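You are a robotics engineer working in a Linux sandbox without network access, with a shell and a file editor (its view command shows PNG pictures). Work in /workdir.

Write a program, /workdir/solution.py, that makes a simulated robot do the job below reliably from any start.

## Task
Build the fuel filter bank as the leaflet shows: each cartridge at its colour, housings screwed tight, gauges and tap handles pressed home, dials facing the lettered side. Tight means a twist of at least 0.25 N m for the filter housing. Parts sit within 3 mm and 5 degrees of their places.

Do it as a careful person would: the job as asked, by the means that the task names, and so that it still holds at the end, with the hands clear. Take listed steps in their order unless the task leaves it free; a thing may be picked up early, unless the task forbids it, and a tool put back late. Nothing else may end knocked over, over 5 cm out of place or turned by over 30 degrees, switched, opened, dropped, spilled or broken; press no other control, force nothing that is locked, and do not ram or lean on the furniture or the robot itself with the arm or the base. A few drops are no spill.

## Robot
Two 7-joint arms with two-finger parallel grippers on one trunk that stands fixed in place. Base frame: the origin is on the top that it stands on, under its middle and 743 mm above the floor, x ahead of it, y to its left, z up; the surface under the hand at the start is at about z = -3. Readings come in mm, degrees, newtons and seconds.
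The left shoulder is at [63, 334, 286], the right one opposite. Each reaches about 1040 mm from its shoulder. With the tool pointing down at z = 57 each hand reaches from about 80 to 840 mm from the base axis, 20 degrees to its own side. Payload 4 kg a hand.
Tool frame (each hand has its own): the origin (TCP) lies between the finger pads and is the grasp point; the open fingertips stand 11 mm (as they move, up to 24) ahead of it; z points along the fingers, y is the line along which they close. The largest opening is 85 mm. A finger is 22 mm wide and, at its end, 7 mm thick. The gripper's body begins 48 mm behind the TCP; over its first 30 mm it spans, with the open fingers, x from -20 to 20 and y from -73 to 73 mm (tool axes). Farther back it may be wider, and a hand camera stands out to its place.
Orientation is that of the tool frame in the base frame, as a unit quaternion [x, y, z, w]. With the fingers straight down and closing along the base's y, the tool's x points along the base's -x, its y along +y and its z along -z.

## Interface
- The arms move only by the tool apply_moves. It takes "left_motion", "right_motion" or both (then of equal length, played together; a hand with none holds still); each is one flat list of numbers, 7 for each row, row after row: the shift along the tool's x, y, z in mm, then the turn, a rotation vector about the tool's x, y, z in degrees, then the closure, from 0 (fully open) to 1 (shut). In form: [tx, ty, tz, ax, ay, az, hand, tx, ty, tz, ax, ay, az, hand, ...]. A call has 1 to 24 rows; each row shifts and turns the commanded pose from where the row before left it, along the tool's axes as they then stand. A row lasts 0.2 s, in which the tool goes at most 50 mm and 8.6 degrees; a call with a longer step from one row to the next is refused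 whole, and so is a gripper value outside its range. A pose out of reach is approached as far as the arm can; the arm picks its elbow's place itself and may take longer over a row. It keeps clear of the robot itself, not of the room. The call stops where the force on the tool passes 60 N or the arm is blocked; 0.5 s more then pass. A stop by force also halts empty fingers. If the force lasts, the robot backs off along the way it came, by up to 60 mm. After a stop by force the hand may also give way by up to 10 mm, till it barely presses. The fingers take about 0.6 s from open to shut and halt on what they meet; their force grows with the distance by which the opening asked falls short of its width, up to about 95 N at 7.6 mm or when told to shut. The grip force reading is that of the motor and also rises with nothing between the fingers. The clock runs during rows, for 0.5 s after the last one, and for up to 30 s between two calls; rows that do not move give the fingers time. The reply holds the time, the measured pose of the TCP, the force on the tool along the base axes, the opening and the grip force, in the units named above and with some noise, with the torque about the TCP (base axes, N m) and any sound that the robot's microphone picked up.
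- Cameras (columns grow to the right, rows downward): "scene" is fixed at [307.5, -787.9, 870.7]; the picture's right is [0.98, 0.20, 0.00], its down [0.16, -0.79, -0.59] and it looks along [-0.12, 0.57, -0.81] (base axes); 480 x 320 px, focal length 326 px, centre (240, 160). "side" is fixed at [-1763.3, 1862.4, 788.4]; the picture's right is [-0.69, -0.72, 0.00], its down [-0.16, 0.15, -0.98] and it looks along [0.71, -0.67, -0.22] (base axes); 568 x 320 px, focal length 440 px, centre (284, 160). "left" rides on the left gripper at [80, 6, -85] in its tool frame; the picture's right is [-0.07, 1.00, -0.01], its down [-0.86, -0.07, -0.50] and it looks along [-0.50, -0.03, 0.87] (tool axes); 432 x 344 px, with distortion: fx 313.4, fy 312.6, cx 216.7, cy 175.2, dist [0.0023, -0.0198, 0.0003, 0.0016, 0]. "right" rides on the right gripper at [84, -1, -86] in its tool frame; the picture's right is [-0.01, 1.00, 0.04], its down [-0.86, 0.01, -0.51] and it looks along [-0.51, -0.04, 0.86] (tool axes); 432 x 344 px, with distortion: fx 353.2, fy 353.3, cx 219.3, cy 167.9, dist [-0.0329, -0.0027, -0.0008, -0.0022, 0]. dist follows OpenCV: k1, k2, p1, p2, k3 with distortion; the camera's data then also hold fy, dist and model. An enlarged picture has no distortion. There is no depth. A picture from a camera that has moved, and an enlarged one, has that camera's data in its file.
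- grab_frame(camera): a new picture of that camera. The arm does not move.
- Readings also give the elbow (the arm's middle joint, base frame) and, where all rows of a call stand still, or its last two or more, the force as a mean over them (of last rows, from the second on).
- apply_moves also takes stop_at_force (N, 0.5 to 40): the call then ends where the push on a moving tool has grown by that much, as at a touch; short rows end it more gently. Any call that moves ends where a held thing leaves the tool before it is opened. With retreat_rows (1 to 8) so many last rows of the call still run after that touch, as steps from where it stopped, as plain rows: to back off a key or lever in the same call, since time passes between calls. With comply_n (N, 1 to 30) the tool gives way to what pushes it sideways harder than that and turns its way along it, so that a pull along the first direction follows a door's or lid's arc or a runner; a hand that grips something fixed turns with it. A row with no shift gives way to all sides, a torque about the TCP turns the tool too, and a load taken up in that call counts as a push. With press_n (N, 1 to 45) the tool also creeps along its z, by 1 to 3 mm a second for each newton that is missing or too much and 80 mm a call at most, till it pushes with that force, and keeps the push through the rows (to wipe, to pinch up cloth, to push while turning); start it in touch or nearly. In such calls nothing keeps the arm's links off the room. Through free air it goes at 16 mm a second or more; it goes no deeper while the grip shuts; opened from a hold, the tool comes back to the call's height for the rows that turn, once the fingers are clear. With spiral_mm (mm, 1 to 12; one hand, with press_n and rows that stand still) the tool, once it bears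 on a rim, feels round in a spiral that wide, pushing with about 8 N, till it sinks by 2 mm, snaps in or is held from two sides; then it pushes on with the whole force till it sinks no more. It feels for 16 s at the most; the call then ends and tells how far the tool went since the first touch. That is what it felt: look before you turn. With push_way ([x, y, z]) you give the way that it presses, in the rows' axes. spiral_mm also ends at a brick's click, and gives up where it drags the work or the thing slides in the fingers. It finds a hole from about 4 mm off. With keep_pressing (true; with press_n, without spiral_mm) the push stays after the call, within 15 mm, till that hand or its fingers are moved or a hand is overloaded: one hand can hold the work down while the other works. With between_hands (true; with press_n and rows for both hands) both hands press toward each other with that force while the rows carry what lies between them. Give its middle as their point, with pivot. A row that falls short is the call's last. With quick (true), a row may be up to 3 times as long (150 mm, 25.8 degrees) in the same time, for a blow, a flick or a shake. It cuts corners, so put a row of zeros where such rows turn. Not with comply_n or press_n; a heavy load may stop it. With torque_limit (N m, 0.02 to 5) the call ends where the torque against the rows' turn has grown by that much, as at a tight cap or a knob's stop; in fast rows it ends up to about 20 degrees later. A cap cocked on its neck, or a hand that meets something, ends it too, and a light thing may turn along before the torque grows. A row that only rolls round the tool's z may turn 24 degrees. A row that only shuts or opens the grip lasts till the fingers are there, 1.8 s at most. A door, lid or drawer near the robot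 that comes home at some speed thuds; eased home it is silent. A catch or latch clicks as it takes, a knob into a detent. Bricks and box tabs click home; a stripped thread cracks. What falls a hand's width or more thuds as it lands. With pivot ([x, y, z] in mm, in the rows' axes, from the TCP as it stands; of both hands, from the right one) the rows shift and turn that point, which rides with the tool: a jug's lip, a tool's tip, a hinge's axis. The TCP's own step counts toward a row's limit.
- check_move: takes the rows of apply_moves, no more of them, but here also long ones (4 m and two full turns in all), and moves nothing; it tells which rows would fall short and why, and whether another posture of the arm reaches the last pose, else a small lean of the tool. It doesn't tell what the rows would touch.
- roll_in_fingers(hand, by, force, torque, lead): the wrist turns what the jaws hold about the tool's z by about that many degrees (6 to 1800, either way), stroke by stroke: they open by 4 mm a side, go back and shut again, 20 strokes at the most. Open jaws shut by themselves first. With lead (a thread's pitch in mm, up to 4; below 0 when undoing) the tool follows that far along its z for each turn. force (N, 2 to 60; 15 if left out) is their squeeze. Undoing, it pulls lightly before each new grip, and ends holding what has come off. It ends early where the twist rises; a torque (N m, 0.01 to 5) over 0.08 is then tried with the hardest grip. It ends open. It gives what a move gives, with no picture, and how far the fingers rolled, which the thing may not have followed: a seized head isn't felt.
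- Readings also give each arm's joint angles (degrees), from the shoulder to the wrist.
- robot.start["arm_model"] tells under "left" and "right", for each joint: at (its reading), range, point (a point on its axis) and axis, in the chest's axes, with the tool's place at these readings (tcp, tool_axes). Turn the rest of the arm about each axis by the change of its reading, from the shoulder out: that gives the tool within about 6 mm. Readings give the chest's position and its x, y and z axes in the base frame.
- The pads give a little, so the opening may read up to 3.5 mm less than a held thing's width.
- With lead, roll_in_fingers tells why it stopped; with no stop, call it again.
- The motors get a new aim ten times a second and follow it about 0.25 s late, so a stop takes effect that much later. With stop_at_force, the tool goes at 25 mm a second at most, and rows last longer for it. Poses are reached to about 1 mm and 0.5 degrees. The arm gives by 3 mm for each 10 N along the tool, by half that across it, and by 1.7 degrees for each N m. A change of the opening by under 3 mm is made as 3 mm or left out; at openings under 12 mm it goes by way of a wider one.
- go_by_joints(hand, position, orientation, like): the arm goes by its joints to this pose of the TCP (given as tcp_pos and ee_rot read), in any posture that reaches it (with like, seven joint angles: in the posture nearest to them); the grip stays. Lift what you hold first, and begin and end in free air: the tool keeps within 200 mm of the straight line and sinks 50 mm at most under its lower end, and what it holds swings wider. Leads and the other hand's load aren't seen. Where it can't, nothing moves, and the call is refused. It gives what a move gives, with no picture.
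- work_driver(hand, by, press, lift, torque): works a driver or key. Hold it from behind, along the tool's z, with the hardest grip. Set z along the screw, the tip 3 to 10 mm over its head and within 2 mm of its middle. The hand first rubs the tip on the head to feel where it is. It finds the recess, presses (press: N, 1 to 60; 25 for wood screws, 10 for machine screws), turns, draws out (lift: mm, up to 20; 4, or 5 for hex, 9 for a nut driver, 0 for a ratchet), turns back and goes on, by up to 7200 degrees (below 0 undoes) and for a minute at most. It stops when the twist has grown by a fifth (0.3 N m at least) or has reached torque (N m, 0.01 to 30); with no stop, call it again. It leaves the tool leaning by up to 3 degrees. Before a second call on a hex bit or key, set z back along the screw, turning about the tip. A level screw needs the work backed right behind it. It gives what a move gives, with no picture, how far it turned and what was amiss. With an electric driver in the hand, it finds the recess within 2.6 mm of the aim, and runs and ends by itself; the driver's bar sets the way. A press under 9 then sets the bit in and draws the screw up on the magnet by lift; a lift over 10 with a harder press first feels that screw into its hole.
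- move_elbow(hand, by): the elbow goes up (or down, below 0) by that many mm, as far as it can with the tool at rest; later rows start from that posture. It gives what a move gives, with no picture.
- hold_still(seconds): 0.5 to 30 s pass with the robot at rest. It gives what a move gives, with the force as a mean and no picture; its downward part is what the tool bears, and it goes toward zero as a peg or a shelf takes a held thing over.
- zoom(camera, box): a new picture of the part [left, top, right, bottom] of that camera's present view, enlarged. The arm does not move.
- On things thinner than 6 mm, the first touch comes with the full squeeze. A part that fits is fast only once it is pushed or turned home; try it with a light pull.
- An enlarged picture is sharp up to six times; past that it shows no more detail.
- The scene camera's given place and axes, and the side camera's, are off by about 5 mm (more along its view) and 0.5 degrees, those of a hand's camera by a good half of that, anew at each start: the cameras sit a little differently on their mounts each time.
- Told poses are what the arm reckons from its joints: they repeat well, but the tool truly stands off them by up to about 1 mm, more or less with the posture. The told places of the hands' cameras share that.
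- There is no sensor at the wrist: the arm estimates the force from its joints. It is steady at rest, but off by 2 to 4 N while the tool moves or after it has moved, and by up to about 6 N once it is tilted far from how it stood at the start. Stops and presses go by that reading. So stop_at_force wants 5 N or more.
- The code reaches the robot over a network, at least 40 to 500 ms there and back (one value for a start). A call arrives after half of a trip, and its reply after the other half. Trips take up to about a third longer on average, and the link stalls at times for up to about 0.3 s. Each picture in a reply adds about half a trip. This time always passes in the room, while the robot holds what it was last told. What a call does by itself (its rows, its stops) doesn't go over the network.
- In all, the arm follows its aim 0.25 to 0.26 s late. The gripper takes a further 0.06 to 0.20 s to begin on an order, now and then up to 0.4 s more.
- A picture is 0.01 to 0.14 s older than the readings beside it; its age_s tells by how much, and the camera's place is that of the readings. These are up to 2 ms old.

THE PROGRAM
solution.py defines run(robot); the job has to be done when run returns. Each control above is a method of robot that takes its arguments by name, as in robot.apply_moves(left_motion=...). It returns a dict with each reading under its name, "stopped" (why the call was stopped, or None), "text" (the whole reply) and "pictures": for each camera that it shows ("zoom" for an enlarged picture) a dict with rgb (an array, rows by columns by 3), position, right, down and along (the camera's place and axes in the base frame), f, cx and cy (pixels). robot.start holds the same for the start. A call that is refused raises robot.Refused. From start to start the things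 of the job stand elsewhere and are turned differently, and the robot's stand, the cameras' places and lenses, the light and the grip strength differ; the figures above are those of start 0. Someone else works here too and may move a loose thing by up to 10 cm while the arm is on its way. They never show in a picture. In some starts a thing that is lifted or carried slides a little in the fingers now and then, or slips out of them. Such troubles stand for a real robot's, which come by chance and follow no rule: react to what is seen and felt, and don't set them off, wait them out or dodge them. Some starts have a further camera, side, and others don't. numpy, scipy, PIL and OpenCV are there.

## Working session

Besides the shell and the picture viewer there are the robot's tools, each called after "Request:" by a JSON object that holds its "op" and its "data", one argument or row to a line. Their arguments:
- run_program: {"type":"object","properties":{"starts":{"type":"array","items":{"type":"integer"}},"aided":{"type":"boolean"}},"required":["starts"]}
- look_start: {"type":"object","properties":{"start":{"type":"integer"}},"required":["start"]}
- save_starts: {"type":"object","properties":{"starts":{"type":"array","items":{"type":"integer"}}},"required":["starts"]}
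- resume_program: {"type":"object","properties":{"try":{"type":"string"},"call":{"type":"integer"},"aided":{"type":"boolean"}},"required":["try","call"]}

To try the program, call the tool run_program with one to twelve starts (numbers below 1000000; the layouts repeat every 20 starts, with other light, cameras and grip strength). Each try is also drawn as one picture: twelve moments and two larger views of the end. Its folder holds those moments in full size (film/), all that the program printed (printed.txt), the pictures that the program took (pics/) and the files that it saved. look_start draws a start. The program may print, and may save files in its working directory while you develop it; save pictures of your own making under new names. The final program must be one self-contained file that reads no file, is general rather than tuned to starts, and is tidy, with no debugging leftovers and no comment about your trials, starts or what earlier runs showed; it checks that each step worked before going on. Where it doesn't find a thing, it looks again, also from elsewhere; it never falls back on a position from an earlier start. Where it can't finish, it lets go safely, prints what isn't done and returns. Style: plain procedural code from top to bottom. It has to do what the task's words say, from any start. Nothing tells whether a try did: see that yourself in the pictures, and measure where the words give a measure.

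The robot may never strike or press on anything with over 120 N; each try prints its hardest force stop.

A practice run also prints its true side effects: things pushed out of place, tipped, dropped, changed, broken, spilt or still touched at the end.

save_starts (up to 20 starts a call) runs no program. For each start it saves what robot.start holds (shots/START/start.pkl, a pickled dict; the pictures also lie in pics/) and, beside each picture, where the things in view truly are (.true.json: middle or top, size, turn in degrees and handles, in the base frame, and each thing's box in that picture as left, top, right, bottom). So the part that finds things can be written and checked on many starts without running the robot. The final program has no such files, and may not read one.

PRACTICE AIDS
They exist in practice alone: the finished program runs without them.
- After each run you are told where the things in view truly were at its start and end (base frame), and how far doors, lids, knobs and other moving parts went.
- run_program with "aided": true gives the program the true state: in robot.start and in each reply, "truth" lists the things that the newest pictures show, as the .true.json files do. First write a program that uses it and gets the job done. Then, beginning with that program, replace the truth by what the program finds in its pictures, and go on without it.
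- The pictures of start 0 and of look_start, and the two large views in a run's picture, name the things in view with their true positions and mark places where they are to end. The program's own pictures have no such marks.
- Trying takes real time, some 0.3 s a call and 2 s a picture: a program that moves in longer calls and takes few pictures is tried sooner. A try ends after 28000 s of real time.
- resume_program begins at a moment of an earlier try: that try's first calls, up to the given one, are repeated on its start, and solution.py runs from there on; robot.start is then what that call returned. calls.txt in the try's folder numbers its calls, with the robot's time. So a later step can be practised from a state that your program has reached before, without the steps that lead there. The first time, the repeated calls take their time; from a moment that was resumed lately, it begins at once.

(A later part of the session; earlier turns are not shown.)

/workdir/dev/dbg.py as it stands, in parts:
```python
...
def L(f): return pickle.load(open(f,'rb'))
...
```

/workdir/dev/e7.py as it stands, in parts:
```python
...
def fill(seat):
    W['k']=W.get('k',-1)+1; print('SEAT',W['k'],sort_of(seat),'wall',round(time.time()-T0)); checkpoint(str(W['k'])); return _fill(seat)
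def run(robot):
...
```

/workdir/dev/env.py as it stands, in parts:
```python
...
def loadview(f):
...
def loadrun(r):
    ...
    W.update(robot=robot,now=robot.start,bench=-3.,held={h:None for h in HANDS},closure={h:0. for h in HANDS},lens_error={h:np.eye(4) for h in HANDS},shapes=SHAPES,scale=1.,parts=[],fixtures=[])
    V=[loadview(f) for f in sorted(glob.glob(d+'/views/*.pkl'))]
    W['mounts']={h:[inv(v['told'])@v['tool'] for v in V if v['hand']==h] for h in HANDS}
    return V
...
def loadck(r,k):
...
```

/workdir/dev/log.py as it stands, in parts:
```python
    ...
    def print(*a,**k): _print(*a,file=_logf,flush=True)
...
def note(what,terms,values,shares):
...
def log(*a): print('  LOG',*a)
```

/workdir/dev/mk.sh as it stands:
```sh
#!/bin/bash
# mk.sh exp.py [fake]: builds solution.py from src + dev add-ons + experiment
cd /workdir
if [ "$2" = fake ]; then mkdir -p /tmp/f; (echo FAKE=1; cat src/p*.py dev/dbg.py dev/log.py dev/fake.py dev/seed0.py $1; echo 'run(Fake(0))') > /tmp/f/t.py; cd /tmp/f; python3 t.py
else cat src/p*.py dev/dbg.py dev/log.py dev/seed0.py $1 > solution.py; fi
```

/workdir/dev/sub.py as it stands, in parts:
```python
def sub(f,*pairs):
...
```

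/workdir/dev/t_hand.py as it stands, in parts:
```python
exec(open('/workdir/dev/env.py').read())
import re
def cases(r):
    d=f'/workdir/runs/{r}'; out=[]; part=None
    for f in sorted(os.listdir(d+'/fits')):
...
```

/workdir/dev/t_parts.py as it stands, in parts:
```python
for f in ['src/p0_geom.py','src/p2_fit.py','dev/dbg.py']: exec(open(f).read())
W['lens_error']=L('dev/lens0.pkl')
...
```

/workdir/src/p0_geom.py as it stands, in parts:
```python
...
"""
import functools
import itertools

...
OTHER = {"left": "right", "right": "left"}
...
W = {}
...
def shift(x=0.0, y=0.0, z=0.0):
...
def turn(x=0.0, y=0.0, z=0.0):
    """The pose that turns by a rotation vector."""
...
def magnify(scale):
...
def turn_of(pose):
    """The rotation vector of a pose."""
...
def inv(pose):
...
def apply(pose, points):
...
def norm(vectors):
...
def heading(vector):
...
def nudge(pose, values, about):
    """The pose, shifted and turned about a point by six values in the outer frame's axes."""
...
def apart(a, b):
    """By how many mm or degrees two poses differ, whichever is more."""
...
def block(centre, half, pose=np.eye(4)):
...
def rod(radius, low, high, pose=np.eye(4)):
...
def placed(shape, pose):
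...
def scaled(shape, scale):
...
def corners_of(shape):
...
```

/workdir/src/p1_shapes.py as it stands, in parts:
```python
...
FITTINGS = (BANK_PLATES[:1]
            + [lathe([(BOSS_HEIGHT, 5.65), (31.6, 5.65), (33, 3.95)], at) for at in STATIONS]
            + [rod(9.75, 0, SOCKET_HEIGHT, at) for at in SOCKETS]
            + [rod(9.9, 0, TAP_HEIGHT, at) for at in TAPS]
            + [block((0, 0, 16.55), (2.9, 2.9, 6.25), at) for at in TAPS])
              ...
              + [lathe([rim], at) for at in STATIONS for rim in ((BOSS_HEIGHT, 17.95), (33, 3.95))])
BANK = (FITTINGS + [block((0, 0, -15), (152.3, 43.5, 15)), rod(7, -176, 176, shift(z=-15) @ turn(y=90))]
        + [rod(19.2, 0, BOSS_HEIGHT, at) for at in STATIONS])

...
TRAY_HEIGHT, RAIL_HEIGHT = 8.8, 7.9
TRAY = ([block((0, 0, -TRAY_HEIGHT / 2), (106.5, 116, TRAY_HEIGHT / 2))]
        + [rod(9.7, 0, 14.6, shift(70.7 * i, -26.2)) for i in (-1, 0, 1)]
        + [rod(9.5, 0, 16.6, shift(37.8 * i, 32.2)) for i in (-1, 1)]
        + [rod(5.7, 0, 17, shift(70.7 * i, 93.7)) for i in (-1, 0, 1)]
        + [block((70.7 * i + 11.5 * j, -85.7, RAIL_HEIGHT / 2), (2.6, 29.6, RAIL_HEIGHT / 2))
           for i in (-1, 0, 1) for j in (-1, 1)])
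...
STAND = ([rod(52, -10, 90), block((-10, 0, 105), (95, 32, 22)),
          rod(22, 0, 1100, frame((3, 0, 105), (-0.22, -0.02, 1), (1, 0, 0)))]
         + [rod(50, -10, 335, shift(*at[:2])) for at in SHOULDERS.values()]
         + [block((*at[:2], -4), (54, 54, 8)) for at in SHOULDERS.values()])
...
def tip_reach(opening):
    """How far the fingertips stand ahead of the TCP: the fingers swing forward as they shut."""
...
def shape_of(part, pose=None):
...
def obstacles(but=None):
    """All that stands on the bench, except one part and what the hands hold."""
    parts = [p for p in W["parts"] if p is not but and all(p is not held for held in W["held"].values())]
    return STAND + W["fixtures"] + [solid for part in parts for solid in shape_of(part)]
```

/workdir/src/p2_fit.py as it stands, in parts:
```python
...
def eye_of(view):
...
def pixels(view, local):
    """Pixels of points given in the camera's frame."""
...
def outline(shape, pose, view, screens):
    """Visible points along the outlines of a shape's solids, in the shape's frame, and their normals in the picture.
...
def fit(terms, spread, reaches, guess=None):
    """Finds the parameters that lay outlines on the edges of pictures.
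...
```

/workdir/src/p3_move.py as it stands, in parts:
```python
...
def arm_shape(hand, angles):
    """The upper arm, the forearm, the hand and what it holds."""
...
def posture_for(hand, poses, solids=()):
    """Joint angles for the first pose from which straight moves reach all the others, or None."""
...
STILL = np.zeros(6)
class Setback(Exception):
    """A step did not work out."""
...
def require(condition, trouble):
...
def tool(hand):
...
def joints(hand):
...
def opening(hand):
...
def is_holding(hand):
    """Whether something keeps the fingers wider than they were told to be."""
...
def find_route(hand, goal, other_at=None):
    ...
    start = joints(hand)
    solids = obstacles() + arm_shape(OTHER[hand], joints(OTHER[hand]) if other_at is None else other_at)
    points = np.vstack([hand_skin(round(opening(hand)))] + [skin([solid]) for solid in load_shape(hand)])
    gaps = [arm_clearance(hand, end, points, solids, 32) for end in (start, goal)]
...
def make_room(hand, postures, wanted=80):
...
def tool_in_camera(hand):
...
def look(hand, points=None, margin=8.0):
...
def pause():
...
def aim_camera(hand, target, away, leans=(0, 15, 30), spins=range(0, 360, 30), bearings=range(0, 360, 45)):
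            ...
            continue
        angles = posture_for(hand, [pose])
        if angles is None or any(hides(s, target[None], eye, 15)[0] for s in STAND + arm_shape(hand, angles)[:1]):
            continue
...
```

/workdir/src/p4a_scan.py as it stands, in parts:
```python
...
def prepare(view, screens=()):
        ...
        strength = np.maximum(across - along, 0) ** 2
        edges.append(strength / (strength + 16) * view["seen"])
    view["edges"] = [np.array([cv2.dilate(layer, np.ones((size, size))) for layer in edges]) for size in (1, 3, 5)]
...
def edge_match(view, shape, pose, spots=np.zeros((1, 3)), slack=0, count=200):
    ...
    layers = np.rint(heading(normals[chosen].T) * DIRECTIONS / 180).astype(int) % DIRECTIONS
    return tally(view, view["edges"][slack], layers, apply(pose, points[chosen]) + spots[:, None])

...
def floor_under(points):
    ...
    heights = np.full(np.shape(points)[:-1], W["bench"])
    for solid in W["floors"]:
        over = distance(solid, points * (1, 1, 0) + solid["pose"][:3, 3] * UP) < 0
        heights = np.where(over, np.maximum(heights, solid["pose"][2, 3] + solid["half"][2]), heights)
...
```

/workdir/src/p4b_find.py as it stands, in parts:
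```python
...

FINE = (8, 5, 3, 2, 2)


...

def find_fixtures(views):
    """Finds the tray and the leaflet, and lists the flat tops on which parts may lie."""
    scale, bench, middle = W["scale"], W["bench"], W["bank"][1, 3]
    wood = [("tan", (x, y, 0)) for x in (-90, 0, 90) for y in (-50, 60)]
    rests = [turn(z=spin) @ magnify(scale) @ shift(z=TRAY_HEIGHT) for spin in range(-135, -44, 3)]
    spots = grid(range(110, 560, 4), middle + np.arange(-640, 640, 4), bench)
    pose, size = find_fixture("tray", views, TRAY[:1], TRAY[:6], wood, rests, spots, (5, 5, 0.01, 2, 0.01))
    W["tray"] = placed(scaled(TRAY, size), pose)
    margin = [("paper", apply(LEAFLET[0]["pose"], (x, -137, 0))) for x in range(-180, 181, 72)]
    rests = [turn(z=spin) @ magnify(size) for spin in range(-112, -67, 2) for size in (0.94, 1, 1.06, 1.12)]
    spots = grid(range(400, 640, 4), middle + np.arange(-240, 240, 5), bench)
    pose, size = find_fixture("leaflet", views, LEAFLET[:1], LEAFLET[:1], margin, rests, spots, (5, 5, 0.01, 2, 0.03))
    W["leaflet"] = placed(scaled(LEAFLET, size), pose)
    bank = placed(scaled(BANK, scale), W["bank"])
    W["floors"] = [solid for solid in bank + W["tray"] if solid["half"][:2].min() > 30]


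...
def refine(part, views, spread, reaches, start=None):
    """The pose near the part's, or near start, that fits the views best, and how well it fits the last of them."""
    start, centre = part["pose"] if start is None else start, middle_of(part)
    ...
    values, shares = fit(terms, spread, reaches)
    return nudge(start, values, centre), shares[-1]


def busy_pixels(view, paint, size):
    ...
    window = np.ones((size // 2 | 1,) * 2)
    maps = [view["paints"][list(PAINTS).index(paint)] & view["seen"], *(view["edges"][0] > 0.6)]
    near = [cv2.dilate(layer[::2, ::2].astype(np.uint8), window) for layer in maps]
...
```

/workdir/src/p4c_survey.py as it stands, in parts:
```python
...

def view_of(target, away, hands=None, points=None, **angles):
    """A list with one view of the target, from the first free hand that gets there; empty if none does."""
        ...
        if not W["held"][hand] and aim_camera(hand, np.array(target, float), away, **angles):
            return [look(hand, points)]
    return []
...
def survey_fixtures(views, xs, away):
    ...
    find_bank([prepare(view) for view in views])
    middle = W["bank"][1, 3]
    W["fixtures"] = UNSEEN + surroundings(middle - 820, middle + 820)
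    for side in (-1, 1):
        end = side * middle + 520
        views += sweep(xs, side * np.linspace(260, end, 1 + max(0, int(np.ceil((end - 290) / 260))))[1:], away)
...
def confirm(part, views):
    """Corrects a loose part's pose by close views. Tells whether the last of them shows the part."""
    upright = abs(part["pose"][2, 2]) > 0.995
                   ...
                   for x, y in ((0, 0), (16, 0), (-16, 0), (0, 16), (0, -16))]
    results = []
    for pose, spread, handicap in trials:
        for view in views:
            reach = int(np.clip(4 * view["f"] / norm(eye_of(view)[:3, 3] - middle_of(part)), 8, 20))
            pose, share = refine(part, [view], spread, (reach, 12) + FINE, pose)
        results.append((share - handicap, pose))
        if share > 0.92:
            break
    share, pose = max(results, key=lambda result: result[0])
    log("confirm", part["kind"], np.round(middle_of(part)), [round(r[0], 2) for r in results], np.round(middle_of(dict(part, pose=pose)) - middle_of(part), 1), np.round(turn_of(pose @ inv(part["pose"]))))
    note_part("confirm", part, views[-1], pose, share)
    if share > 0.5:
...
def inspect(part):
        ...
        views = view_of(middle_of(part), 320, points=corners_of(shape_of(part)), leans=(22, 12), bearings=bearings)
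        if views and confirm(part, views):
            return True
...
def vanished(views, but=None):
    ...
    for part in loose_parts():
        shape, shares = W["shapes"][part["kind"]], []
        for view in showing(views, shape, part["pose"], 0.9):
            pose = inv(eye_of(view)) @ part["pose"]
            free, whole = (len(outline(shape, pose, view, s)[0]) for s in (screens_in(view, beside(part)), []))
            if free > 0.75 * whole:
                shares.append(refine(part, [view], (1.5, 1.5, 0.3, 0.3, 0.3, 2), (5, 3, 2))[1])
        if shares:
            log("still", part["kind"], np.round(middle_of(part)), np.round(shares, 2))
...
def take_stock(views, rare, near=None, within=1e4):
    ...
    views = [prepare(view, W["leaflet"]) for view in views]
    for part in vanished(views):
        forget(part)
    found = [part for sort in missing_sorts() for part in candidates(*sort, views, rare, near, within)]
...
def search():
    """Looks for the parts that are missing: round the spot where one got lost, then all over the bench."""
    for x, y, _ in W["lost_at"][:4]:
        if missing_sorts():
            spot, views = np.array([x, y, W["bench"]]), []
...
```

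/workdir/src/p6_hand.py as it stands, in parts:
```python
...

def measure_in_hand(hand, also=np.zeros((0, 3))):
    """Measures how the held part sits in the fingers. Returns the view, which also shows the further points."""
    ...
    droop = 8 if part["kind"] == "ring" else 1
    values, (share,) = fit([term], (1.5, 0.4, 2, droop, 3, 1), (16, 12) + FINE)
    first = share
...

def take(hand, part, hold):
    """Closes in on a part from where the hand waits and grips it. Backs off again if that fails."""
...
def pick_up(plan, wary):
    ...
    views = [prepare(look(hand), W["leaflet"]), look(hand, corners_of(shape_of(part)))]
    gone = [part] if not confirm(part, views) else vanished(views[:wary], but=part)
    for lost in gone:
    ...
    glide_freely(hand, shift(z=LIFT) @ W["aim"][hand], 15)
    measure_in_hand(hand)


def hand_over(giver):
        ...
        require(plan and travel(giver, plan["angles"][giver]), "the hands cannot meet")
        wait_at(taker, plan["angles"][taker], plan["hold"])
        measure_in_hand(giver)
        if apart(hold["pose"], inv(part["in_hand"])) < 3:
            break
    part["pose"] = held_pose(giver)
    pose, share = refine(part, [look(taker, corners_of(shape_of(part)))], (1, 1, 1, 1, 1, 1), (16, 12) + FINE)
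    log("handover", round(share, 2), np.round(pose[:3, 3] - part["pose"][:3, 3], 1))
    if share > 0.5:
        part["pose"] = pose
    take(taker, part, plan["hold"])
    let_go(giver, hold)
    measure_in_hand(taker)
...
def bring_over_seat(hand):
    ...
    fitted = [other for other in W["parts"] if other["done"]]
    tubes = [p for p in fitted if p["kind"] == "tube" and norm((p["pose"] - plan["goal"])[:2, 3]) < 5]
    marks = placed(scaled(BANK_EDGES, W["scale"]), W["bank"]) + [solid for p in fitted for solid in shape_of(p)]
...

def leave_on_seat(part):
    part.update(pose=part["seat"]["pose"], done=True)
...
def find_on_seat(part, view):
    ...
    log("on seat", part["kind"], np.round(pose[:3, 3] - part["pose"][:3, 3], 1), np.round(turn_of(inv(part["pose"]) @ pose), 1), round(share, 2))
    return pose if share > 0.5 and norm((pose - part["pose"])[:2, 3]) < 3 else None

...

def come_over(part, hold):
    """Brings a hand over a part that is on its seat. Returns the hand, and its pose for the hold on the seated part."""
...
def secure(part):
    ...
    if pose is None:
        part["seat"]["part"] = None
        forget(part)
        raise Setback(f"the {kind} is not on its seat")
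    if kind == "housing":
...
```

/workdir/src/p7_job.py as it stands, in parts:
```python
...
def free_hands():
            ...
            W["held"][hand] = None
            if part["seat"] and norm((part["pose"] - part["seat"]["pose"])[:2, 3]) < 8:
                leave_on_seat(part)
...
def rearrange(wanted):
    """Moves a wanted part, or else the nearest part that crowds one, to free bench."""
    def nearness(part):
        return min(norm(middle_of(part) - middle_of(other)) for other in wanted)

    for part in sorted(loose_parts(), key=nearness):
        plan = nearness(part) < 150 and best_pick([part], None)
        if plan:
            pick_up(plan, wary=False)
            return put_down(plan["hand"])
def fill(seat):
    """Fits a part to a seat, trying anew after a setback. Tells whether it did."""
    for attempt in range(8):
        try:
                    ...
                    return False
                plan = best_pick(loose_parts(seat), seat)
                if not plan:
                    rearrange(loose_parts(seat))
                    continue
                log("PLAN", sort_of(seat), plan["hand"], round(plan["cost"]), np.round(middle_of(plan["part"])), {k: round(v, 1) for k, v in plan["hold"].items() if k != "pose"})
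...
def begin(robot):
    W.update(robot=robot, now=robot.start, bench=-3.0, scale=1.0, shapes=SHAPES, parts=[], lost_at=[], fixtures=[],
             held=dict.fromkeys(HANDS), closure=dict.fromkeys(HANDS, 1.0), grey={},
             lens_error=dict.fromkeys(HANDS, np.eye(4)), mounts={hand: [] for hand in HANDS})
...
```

View /tmp/m.png

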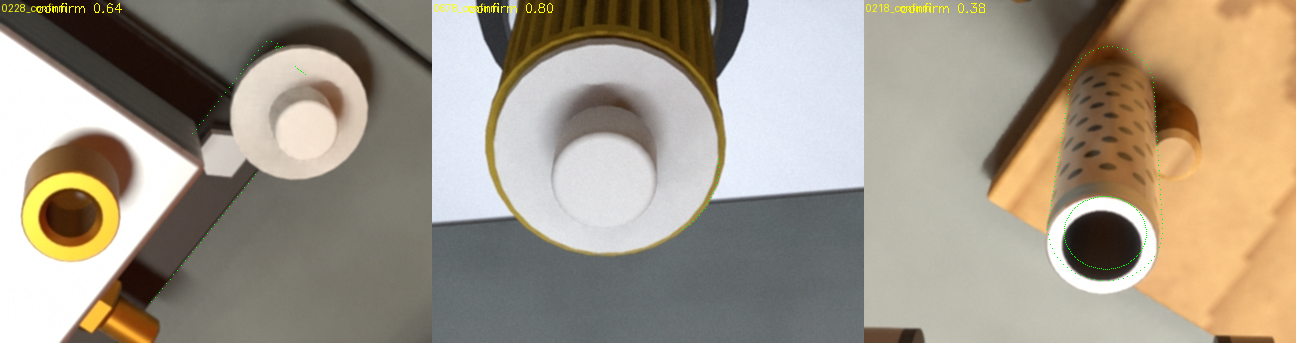

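```bash
cd /workdir; cat dev/sub.py; cp -r src /tmp/src_022; cat > /tmp/ed.py <<'EOF'
import sys; sys.path.insert(0,'/workdir/dev')
from sub import sub
sub('src/p4a_scan.py',
'''        edges.append(strength / (strength + 16) * view["seen"])''',
'''        edges.append((255 * strength / (strength + 16) * view["seen"]).astype(np.uint8))''',
'''    return tally(view, view["edges"][slack], layers, apply(pose, points[chosen]) + spots[:, None])''',
'''    match, seen = tally(view, view["edges"][slack], layers, apply(pose, points[chosen]) + spots[:, None])
    return match / 255, seen''',
'''    for solid in W["floors"]:
''','''    for solid in W["bank_top"] + W["tray"][:1]:
''')
sub('src/p4b_find.py','''(view["edges"][0] > 0.6)''','''(view["edges"][0] > 153)''',
'''def find_fixtures(views):
    """Finds the tray and the leaflet, and lists the flat tops on which parts may lie."""
    scale, bench, middle = W["scale"], W["bench"], W["bank"][1, 3]
    wood = [("tan", (x, y, 0)) for x in (-90, 0, 90) for y in (-50, 60)]
    rests = [turn(z=spin) @ magnify(scale) @ shift(z=TRAY_HEIGHT) for spin in range(-135, -44, 3)]
    spots = grid(range(110, 560, 4), middle + np.arange(-640, 640, 4), bench)
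    pose, size = find_fixture("tray", views, TRAY[:1], TRAY[:6], wood, rests, spots, (5, 5, 0.01, 2, 0.01))
    W["tray"] = placed(scaled(TRAY, size), pose)
    margin''','''def find_tray(views):
    wood = [("tan", (x, y, 0)) for x in (-90, 0, 90) for y in (-50, 60)]
    rests = [turn(z=spin) @ magnify(W["scale"]) @ shift(z=TRAY_HEIGHT) for spin in range(-135, -44, 3)]
    spots = grid(range(110, 560, 4), W["bank"][1, 3] + np.arange(-640, 640, 4), W["bench"])
    pose, size = find_fixture("tray", views, TRAY[:1], TRAY[:6], wood, rests, spots, (5, 5, 0.01, 2, 0.01))
    W["tray"] = placed(scaled(TRAY, size), pose)


def follow_tray(views):
    """Brings the place of the loose tray up to date, if these views show enough of it."""
    views = showing(views, W["tray"][:1], np.eye(4), 0.5)
    if views:
        with contextlib.suppress(Setback):
            find_tray(views)


def find_leaflet(views):
    margin''',
'''    spots = grid(range(400, 640, 4), middle + np.arange(-240, 240, 5), bench)''',
'''    spots = grid(range(400, 640, 4), W["bank"][1, 3] + np.arange(-240, 240, 5), W["bench"])''',
'''    bank = placed(scaled(BANK, scale), W["bank"])
    W["floors"] = [solid for solid in bank + W["tray"] if solid["half"][:2].min() > 30]
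''','')
sub('src/p0_geom.py','import functools\n','import contextlib\nimport functools\n')
sub('src/p1_shapes.py','''return STAND + W["fixtures"] + [solid''','''return STAND + W["fixtures"] + W["tray"] + [solid''',
'''BANK = (FITTINGS + [block((0, 0, -15), (152.3, 43.5, 15)), rod(7, -176, 176, shift(z=-15) @ turn(y=90))]
''','''BANK = ([block((0, 0, -15), (152.3, 43.5, 15)), rod(7, -176, 176, shift(z=-15) @ turn(y=90))] + FITTINGS
''')
sub('src/p7_job.py','''lost_at=[], fixtures=[],
             held=''','''lost_at=[], fixtures=[],
             tray=[], held=''',
'''    def nearness(part):
        return min(norm(middle_of(part) - middle_of(other)) for other in wanted)

''','''    def nearness(part):
        return min(norm(middle_of(part) - middle_of(other)) for other in wanted)

    for part in wanted:
        if not inspect(part):
            return forget(part)
''',
'''                plan = best_pick(loose_parts(seat), seat)
                if not plan:
                    rearrange(loose_parts(seat))
''','''                wanted = [part for part in loose_parts(seat) if off_seat(part["pose"], seat) < 25] or loose_parts(seat)
                plan = best_pick(wanted, seat)
                if not plan:
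                    rearrange(wanted)
''','''norm((part["pose"] - part["seat"]["pose"])[:2, 3]) < 8''','''off_seat(part["pose"], part["seat"]) < 8''','range(8)','range(10)')
sub('src/p4c_survey.py','''    find_fixtures(views)
''','''    find_tray(views)
    find_leaflet(views)
''','''    middle = W["bank"][1, 3]
    W["fixtures"] = (placed(scaled(BANK, W["scale"]), W["bank"]) + W["tray"] + W["leaflet"]
                     + surroundings(middle - 820, middle + 820))
''','''    bank, middle = placed(scaled(BANK, W["scale"]), W["bank"]), W["bank"][1, 3]
    W.update(bank_top=bank[:1], fixtures=bank + W["leaflet"] + surroundings(middle - 820, middle + 820))
''',
'''    """Corrects a loose part's pose by close views. Tells whether the last of them shows the part."""''',
'''    """Corrects a loose part's pose by close views. Returns how well the last of them shows it, from 0 to 1."""''',
'''    results = []
    for pose, spread, handicap in trials:
''','''    trials += [(shift(x, y) @ part["pose"], flat, 0.2) for x in (-4, 4) for y in (-4, 4)]
    results = []
    for pose, spread, handicap in trials:
        if any(score > 0.92 - handicap for score, _, _ in results):
            continue
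''','''        results.append((share - handicap, pose))
        if share > 0.92:
            break
    share, pose = max(''','''        results.append((share - handicap, share, pose))
    score, share, pose = max(''',
'''    if share > 0.5:
        part["pose"] = pose
    return share > 0.5
''','''    if score > 0.5:
        part["pose"] = pose
    return score


def unhidden(part, view):
    """The share of a part's outline that nothing hides in this view."""
    shape, pose = W["shapes"][part["kind"]], inv(eye_of(view)) @ part["pose"]
    free, whole = (len(outline(shape, pose, view, screens)[0]) for screens in (screens_in(view, beside(part)), []))
    return free / max(whole, 1)
''','''        if views and confirm(part, views):''','''        if views and confirm(part, views) * min(1, unhidden(part, views[0]) / 0.8) > 0.55:''',
'''        shape, shares = W["shapes"][part["kind"]], []
        for view in showing(views, shape, part["pose"], 0.9):
            pose = inv(eye_of(view)) @ part["pose"]
            free, whole = (len(outline(shape, pose, view, s)[0]) for s in (screens_in(view, beside(part)), []))
            if free > 0.75 * whole:
                shares.append(refine(part, [view], (1.5, 1.5, 0.3, 0.3, 0.3, 2), (5, 3, 2))[1])
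''','''        shares = [refine(part, [view], (1.5, 1.5, 0.3, 0.3, 0.3, 2), (5, 3, 2))[1]
                  for view in showing(views, shape_of(part), np.eye(4), 0.9) if unhidden(part, view) > 0.75]
''','''    for part in vanished(views):
''','''    if rare:
        follow_tray(views)
    for part in vanished(views):
''','''    for x, y, _ in W["lost_at"][:4]:
''','''    for x, y, _ in itertools.islice(W["lost_at"], 6):
''')
sub('src/p4c_survey.py','results.append((share - handicap, share, pose))','results.append((share - handicap, pose))','score, _, _ in','score, _ in','score, share, pose = max','score, pose = max','views[-1], pose, share)','views[-1], pose, score)')
sub('src/p3_move.py','''    solids = obstacles()
    for _, pose in sorted(options''','''    busy = arm_shape(OTHER[hand], joints(OTHER[hand])) if W["held"][OTHER[hand]] else []
    solids = obstacles() + busy
    for _, pose in sorted(options''','''        angles = posture_for(hand, [pose])
''','''        angles = posture_for(hand, [pose], busy)
''')
s=open('/workdir/src/p6_hand.py').read()
a=s.index('def measure_in_hand'); b=s.index('def take(')
s=s[:a]+'''def fit_in_hand(hand, own, aside=()):
    """The held part's pose in the tool's frame, by the hand's own view and views from aside, and how well it fits."""
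    part, pads = W["held"][hand], (0, 0, tip_reach(opening(hand)) - 6)
    shape, ring = W["shapes"][part["kind"]], part["kind"] == "ring"

    def pose_at(values):
        return nudge(part["in_hand"], values, pads)

    terms = [(shape, own, lambda values: tool_in_camera(hand) @ pose_at(values),
              placed(own["fingers"], tool_in_camera(hand)))]
    terms += [(shape, view, lambda values, at=inv(eye_of(view)) @ tool(hand): at @ shift(*values[6:]) @ pose_at(values),
               screens_in(view)) for view in aside]
    firm, slid = np.array([(1.5, 0.4, 2, 1, 3, 1, 0.4, 0.4, 0.4), (5, 0.4, 6, 1, 12, 1, 0.4, 0.4, 0.4)])
    firm[3] = slid[3] = 8 if ring else 1
    trials = [(firm, FINE, STILL, 0), (firm, WIDE, STILL, 0.03)]
    trials += [(slid, WIDE, (0, 0, 0, 2 * ahead, tilt, 0) if ring else (off, 0, ahead, 0, tilt, 0), 0.15)
               for tilt, ahead, off in itertools.product((0, 12, -12, 25, -25), (0, 5, 11, -5), (0, 6, -6))]
    best, pose = -1, None
    for spread, reaches, guess, handicap in trials:
        if best < 0.85 - handicap:
            values, shares = fit(terms, spread, reaches, (*guess, 0, 0, 0))
            if np.mean(shares) - handicap > best:
                best, pose = np.mean(shares) - handicap, pose_at(values)
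                kept = values, shares
    note("in hand", terms, *kept)
    return pose, best


def measure_in_hand(hand, also=np.zeros((0, 3)), doubtful=False):
    """Measures how the held part sits in the fingers; in doubt the other hand looks too.

    Returns the hand's own view, which also shows the further points.
    """
    part = W["held"][hand]
    pause()
    require(is_holding(hand), f"the {part['kind']} slipped out")
    corners = corners_of(shape_of(part, held_pose(hand)))
    view = look(hand, np.vstack([corners, also]), 16)
    pose, share = fit_in_hand(hand, view)
    if doubtful or share < 0.5 or norm((pose - part["in_hand"])[:3, 3]) > (6 if part["kind"] == "ring" else 3):
        across = heading(tool(hand)[:3, 1])
        aside = view_of(corners.mean(0), 280, points=corners, margin=20, leans=(60, 72, 48),
                        bearings=[across + more for more in (0, 180, 35, -35, 145, -145)])
        make_room(hand, [joints(hand)], 200)
        require(is_holding(hand), f"the {part['kind']} slipped out")
        pose, share = fit_in_hand(hand, view, aside)
    require(share > 0.42, f"the {part['kind']} is not clearly seen in the fingers")
    part["in_hand"] = pose
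    return view


'''+s[b:]
open('/workdir/src/p6_hand.py','w').write(s)
sub('src/p4b_find.py','FINE = (8, 5, 3, 2, 2)\n','''# Search widths of fits, in pixels.
FINE = (8, 5, 3, 2, 2)
WIDE = (16, 12) + FINE
''')
sub('src/p4c_survey.py','points=None, **angles','points=None, margin=8.0, **angles','[look(hand, points)]','[look(hand, points, margin)]')
sub('src/p6_hand.py','if not confirm(part, views) else','if confirm(part, views) <= 0.5 else','(16, 12) + FINE','WIDE',
'''        wait_at(taker, plan["angles"][taker], plan["hold"])
        measure_in_hand(giver)
        if apart(hold["pose"], inv(part["in_hand"])) < 3:
            break
''','''        measure_in_hand(giver)
        if apart(hold["pose"], inv(part["in_hand"])) < 3:
            break
    wait_at(taker, plan["angles"][taker], plan["hold"])
    require(is_holding(giver), f"the {part['kind']} slipped out")
''','''        measure_in_hand(hand)
    raise Setback(f"the {kind} does not go''','''        measure_in_hand(hand, doubtful=True)
    raise Setback(f"the {kind} does not go''',
'''def leave_on_seat(part):''','''def off_seat(pose, seat):
    return norm((pose - seat["pose"])[:2, 3])


def leave_on_seat(part):''',
'''norm((p["pose"] - plan["goal"])[:2, 3]) < 5''','''off_seat(p["pose"], part["seat"]) < 5''',
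'''norm((pose - part["pose"])[:2, 3]) < 3 else None''','''off_seat(pose, part["seat"]) < 3 else None''',
'''def come_over(part, hold):''','''def unseat(part):
    """Notes that a part is not on its seat: it is loose if it is seen perched near the mouth, and else lost."""
    seat, views = part["seat"], []
    seat["part"] = None
    part.update(done=False, tried=[], pose=shift(z=seat["mouths"][0]) @ seat["pose"])
    for bearings in ((90, 135, 45), (270, 225, 315)):
        views += view_of(middle_of(part), 320, points=corners_of(shape_of(part)), margin=25, leans=(25, 15),
                         bearings=bearings)
    results = [refine(part, views, (4, 4, 3, 6, 6, 6), WIDE, shift(x, y, z) @ part["pose"])
               for x, y, z in itertools.product(range(-9, 10, 6), range(-9, 10, 6), (0, -6)) if views]
    pose, share = max(results, key=lambda result: result[1], default=(None, 0))
    log("perched", share)
    if share > 0.6:
        part["pose"] = pose
    else:
        forget(part)


def come_over(part, hold):''','''        part["seat"]["part"] = None
        forget(part)
''','''        unseat(part)
''')
sub('src/p4b_find.py','''and how well it fits the last of them."""''','''and how well it fits the worst of them."""''','shares[-1]\n','min(shares, default=0)\n')
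EOF
python3 /tmp/ed.py && grep -n '"floors"\|W\["tray"\]\|W\["fixtures"\]' src/*.py
```

```text
def sub(f,*pairs):
    s=open(f).read()
    for a,b in zip(pairs[::2],pairs[1::2]):
        assert s.count(a)==1,(s.count(a),a)
        s=s.replace(a,b)
    open(f,'w').write(s)
src/p1_shapes.py:134:    return STAND + W["fixtures"] + W["tray"] + [solid for part in parts for solid in shape_of(part)]
src/p3_move.py:99:    solids = STAND + W["fixtures"] + list(solids)
src/p4a_scan.py:126:    for solid in W["bank_top"] + W["tray"][:1]:
src/p4b_find.py:105:    W["tray"] = placed(scaled(TRAY, size), pose)
src/p4b_find.py:110:    views = showing(views, W["tray"][:1], np.eye(4), 0.5)
src/p4b_find.py:238:        if overlap(part, W["fixtures"]) > 7.5:
src/p4c_survey.py:54:    W["fixtures"] = UNSEEN + surroundings(middle - 820, middle + 820)
src/p4c_survey.py:183:    W["fixtures"] = UNSEEN + surroundings(min(-520, arms.min() - 45), max(520, arms.max() + 45))
```

```bash
cd /workdir; cat > /tmp/ed.py <<'EOF'
import sys; sys.path.insert(0,'/workdir/dev')
from sub import sub
sub('src/p4b_find.py','overlap(part, W["fixtures"])','overlap(part, W["fixtures"] + W["tray"])')
sub('src/p4a_scan.py','W["bank_top"]','W["bank_tops"]')
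sub('src/p4c_survey.py','bank_top=bank[:1]','bank_tops=bank[:2]')
sub('src/p1_shapes.py','''BANK = ([block((0, 0, -15), (152.3, 43.5, 15)), rod(7, -176, 176, shift(z=-15) @ turn(y=90))] + FITTINGS
''','''BANK = ([block((0, 0, -15), (152.3, 43.5, 15))] + FITTINGS + [rod(7, -176, 176, shift(z=-15) @ turn(y=90))]
''')
EOF
python3 /tmp/ed.py; cat > /tmp/t.py <<'EOF'
__name__='x'
exec(open('/workdir/dev/t_hand.py').read())
def fixck():
    if 'floors' in W:
        W['bank_tops']=W['floors'][:2]; W['fixtures']=[s for s in W['fixtures'] if not any(s is t for t in W['tray'])]
for r in ('022_start21','022_start28','022_start32'):
    loadck(r,0); fixck(); d=f'/workdir/runs/{r}'; t0=W['tray']
    for f in sorted(glob.glob(d+'/views/*.pkl')):
        n=int(f[-8:-4])
        if n<W['n']: continue
        v=loadview(f)
        if v['f']>400 or not showing([prepare(v,W['leaflet'])],t0[:1],np.eye(4),.5): continue
        t=time.time(); follow_tray([v]); dd=inv(t0[0]['pose'])@W['tray'][0]['pose']
        print(r,n,np.round(dd[:3,3],1),np.round(turn_of(dd)[2],1),round(edge_match(v,t0[:1],np.eye(4))[1][0],2),round(time.time()-t,1)); W['tray']=t0
EOF
python3 /tmp/t.py
```

```text
022_start21 222 [-1.1 -4.1  0. ] -0.4 0.57 0.9
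022_start21 225 [-0.7 -1.9  0. ] -0.0 0.57 0.9
022_start21 238 [-0.5 -4.5 -0. ] -0.5 0.75 1.1
022_start21 241 [-0.1 -4.3 -0. ] -0.5 0.72 0.9
022_start28 277 [0.1 2.8 0. ] -0.4 0.57 1.0
022_start28 280 [ 3.5  5.3 -0. ] -2.8 0.53 0.8
022_start28 288 [-0.6  3.4  0. ] -0.1 0.55 0.8
022_start28 607 [ 0. -0.  0.] 0.0 0.78 1.2
022_start28 699 [ 1.3  2.1 -0. ] -0.1 0.77 1.5
022_start32 265 [0.1 3.3 0. ] -0.0 0.69 1.2
022_start32 296 [ 1.2 -0.6  0. ] 0.0 0.61 0.9
022_start32 535 [ 0.2 -2.3 -0. ] -0.0 0.51 0.9
022_start32 538 [0.1 0.1 0. ] -0.0 1.0 1.0
022_start32 541 [0.2 0.1 0. ] -0.2 0.8 1.2
022_start32 545 [-0.   3.1  0. ] -0.1 0.51 0.8
022_start32 603 [-1.5 -0.2  0. ] -0.0 0.53 0.7
022_start32 606 [-1.8 -0.4  0. ] 0.1 0.6 0.9
022_start32 616 [ 0.2 -0.1  0. ] -0.0 0.88 0.9
022_start32 619 [ 0.4  0.  -0. ] -0.1 1.0 0.9
022_start32 629 [ 1.3 -0.1  0. ] 0.1 0.72 0.7
022_start32 632 [ 0.8 -0.4  0. ] -0.0 0.72 1.2
022_start32 1341 [-0.4  2.7  0.1] 0.2 0.55 1.2
```

```bash
cd /workdir; sed -i 's/W\["tray"\]\[:1\], np.eye(4), 0.5)/W["tray"][:1], np.eye(4), 0.6)/' src/p4b_find.py
cat >> dev/env.py <<'EOF'
    if 'floors' in W:
        W['bank_tops']=W['floors'][:2]; W['fixtures']=[s for s in W['fixtures'] if not any(s is t for t in W['tray'])]
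EOF
cat > /tmp/t.py <<'EOF'
__name__='x'
exec(open('/workdir/dev/t_hand.py').read())
for r in ('022_start28','022_start32'):
    loadck(r,0); o=[]
    for n,k,kind,ih,v in cases(r):
        hand=v['hand']; W['now'][hand+'_gripper_width']=v['opening']
        if kind!='ring' and abs(ih[1,3])<3: ih[1,3]=0
        W['held'][hand]=dict(kind=kind,in_hand=ih); t=time.time()
        p,s=fit_in_hand(hand,v); o.append(f"{n} {kind[:4]} {norm((p-ih)[:3,3]):.1f} {s:.2f}"+(f" {time.time()-t:.0f}s" if time.time()-t>1 else ''))
    print(r,' | '.join(o))
loadck('022_start21',3)
part,_=L('runs/022_start21/views/0218.part'); part=min(W['parts'],key=lambda p:norm(middle_of(p)-middle_of(part)))
os.environ['V']='1'
print(confirm(part,[loadview('runs/022_start21/views/0217.pkl'),loadview('runs/022_start21/views/0218.pkl')]))
part,_=L('runs/022_start21/views/0228.part'); v=loadview('runs/022_start21/views/0228.pkl'); print(confirm(part,[v]),unhidden(part,v))
EOF
python3 /tmp/t.py
```

```text
022_start28 0131 ring 0.9 0.95 | 0134 ring 1.1 0.97 | 0160 ring 1.0 0.95 | 0163 ring 1.1 0.97 | 0190 ring 0.7 0.92 | 0193 ring 0.9 0.96 | 0219 tube 1.0 0.93 | 0222 tube 0.7 0.92 | 0249 tube 1.1 0.94 | 0253 tube 1.3 0.91 | 0297 tube 0.7 0.93 | 0300 tube 0.5 0.96 | 0323 cart 1.1 0.96 | 0328 cart 1.2 0.96 | 0353 cart 1.1 0.96 | 0357 cart 1.1 0.94 | 0382 cart 1.8 0.96 | 0386 cart 1.6 0.90 | 0410 plug 0.4 0.90 | 0413 plug 0.4 0.88 | 0453 plug 0.8 0.85 | 0457 plug 0.3 0.82 | 0493 plug 1.0 0.92 | 0496 plug 0.9 0.88 | 0537 hous 1.0 0.91 | 0542 hous 0.9 0.90 | 0600 hous 0.4 0.94 | 0607 hous 0.2 0.89 | 0681 hous 2.3 0.88 | 0689 hous 2.2 0.92 | 0762 hand 0.8 0.97 | 0781 hand 0.4 0.98 | 0789 hand 0.1 0.99 | 0844 hand 1.4 0.99 | 0853 hand 1.4 0.97 | 0906 gaug 0.9 0.83 | 0916 gaug 1.2 0.86 | 0965 gaug 1.3 0.85 | 0972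 gaug 1.6 0.86
022_start32 0129 ring 1.2 0.89 | 0132 ring 1.6 0.84 | 0170 ring 0.7 0.92 | 0173 ring 1.0 0.88 | 0206 ring 1.1 0.91 | 0209 ring 1.2 0.94 | 0245 tube 1.1 0.81 | 0250 tube 1.2 0.70 | 0274 tube 1.6 0.86 | 0277 tube 1.4 0.88 | 0305 tube 1.7 0.85 | 0308 tube 1.6 0.91 | 0331 cart 1.4 0.91 | 0334 cart 1.5 0.94 | 0360 cart 1.5 0.93 | 0363 cart 1.7 0.93 | 0387 cart 1.2 0.94 | 0390 cart 1.3 0.97 | 0419 plug 0.5 0.83 | 0423 plug 0.4 0.78 | 0459 plug 0.5 0.88 | 0464 plug 0.5 0.83 | 0696 plug 0.8 0.79 | 0699 plug 0.7 0.76 | 0748 plug 1.2 0.71 | 0751 plug 0.8 0.80 | 0812 plug 2.1 0.83 | 0815 plug 1.3 0.92 | 0882 plug 0.2 0.79 | 0885 plug 0.1 0.80 | 0941 plug 0.5 0.87 | 0944 plug 0.5 0.84 | 0976 hous 1.6 0.89 | 0983 hous 1.9 0.91 | 1059 hous 1.6 0.90 | 1066 hous 2.1 0.92 | 1142 hous 2.7 0.91 | 1149 hous 2.9 0.93 | 1222 hand 1.6 0.97 | 1231 hand 1.3 0.99 | 1286 hand 1.8 0.97 | 1293 hand 1.6 0.99 | 1352 gaug 1.7 0.82 | 1359 gaug 1.2 0.77 | 1413 gaug 1.2 0.79 | 1423 gaug 1.2 0.69 1s
  LOG confirm tube [ 443. -434.   39.] [0.37, 0.17, 0.47, 0.12, -0.1] [-3.8 -0.9 -0.9] [-0.  0. -0.]
0.47083333333333327
  LOG confirm tube [ 310. -291.    3.] [0.6, 0.64, 0.13, 0.54, 0.37, 0.41, 0.13, 0.24, -0.08, 0.44, 0.01, 0.34] [-0.4  1.8 -0. ] [-0.  0. -5.]
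0.6415151515151515 0.3693181818181818
```

```bash
cd /workdir; sed -i 's/flat, 0.2) for x in (-4, 4)/flat, 0.12) for x in (-4, 4)/' src/p4c_survey.py
cat > dev/e9.py <<'EOF'
_mih=measure_in_hand
def measure_in_hand(hand,also=np.zeros((0,3)),doubtful=False):
    return _mih(hand,also,doubtful or (len(also)>0 and os.getcwd().endswith('start21')))
EOF
cat dev/e7.py >> dev/e9.py
sed -i "s/'wall',round(time.time()-T0))\$/'wall',round(time.time()-T0),'MB',__import__('resource').getrusage(0).ru_maxrss\/\/1024)/" dev/e7.py dev/e9.py; tail -1 dev/e9.py
bash dev/mk.sh dev/e9.py; (while true; do free -m | awk 'NR==2{print $3}'; sleep 60; done > /tmp/mem.txt 2>/dev/null &) ; echo ok
```

```text
    _print(''.join(l for l in open('log.txt') if l.startswith(('Setback','Not','The','No ','Look','LEFT'))), 'wall',round(time.time()-T0),'MB',__import__('resource').getrusage(0).ru_maxrss//1024)
ok
```

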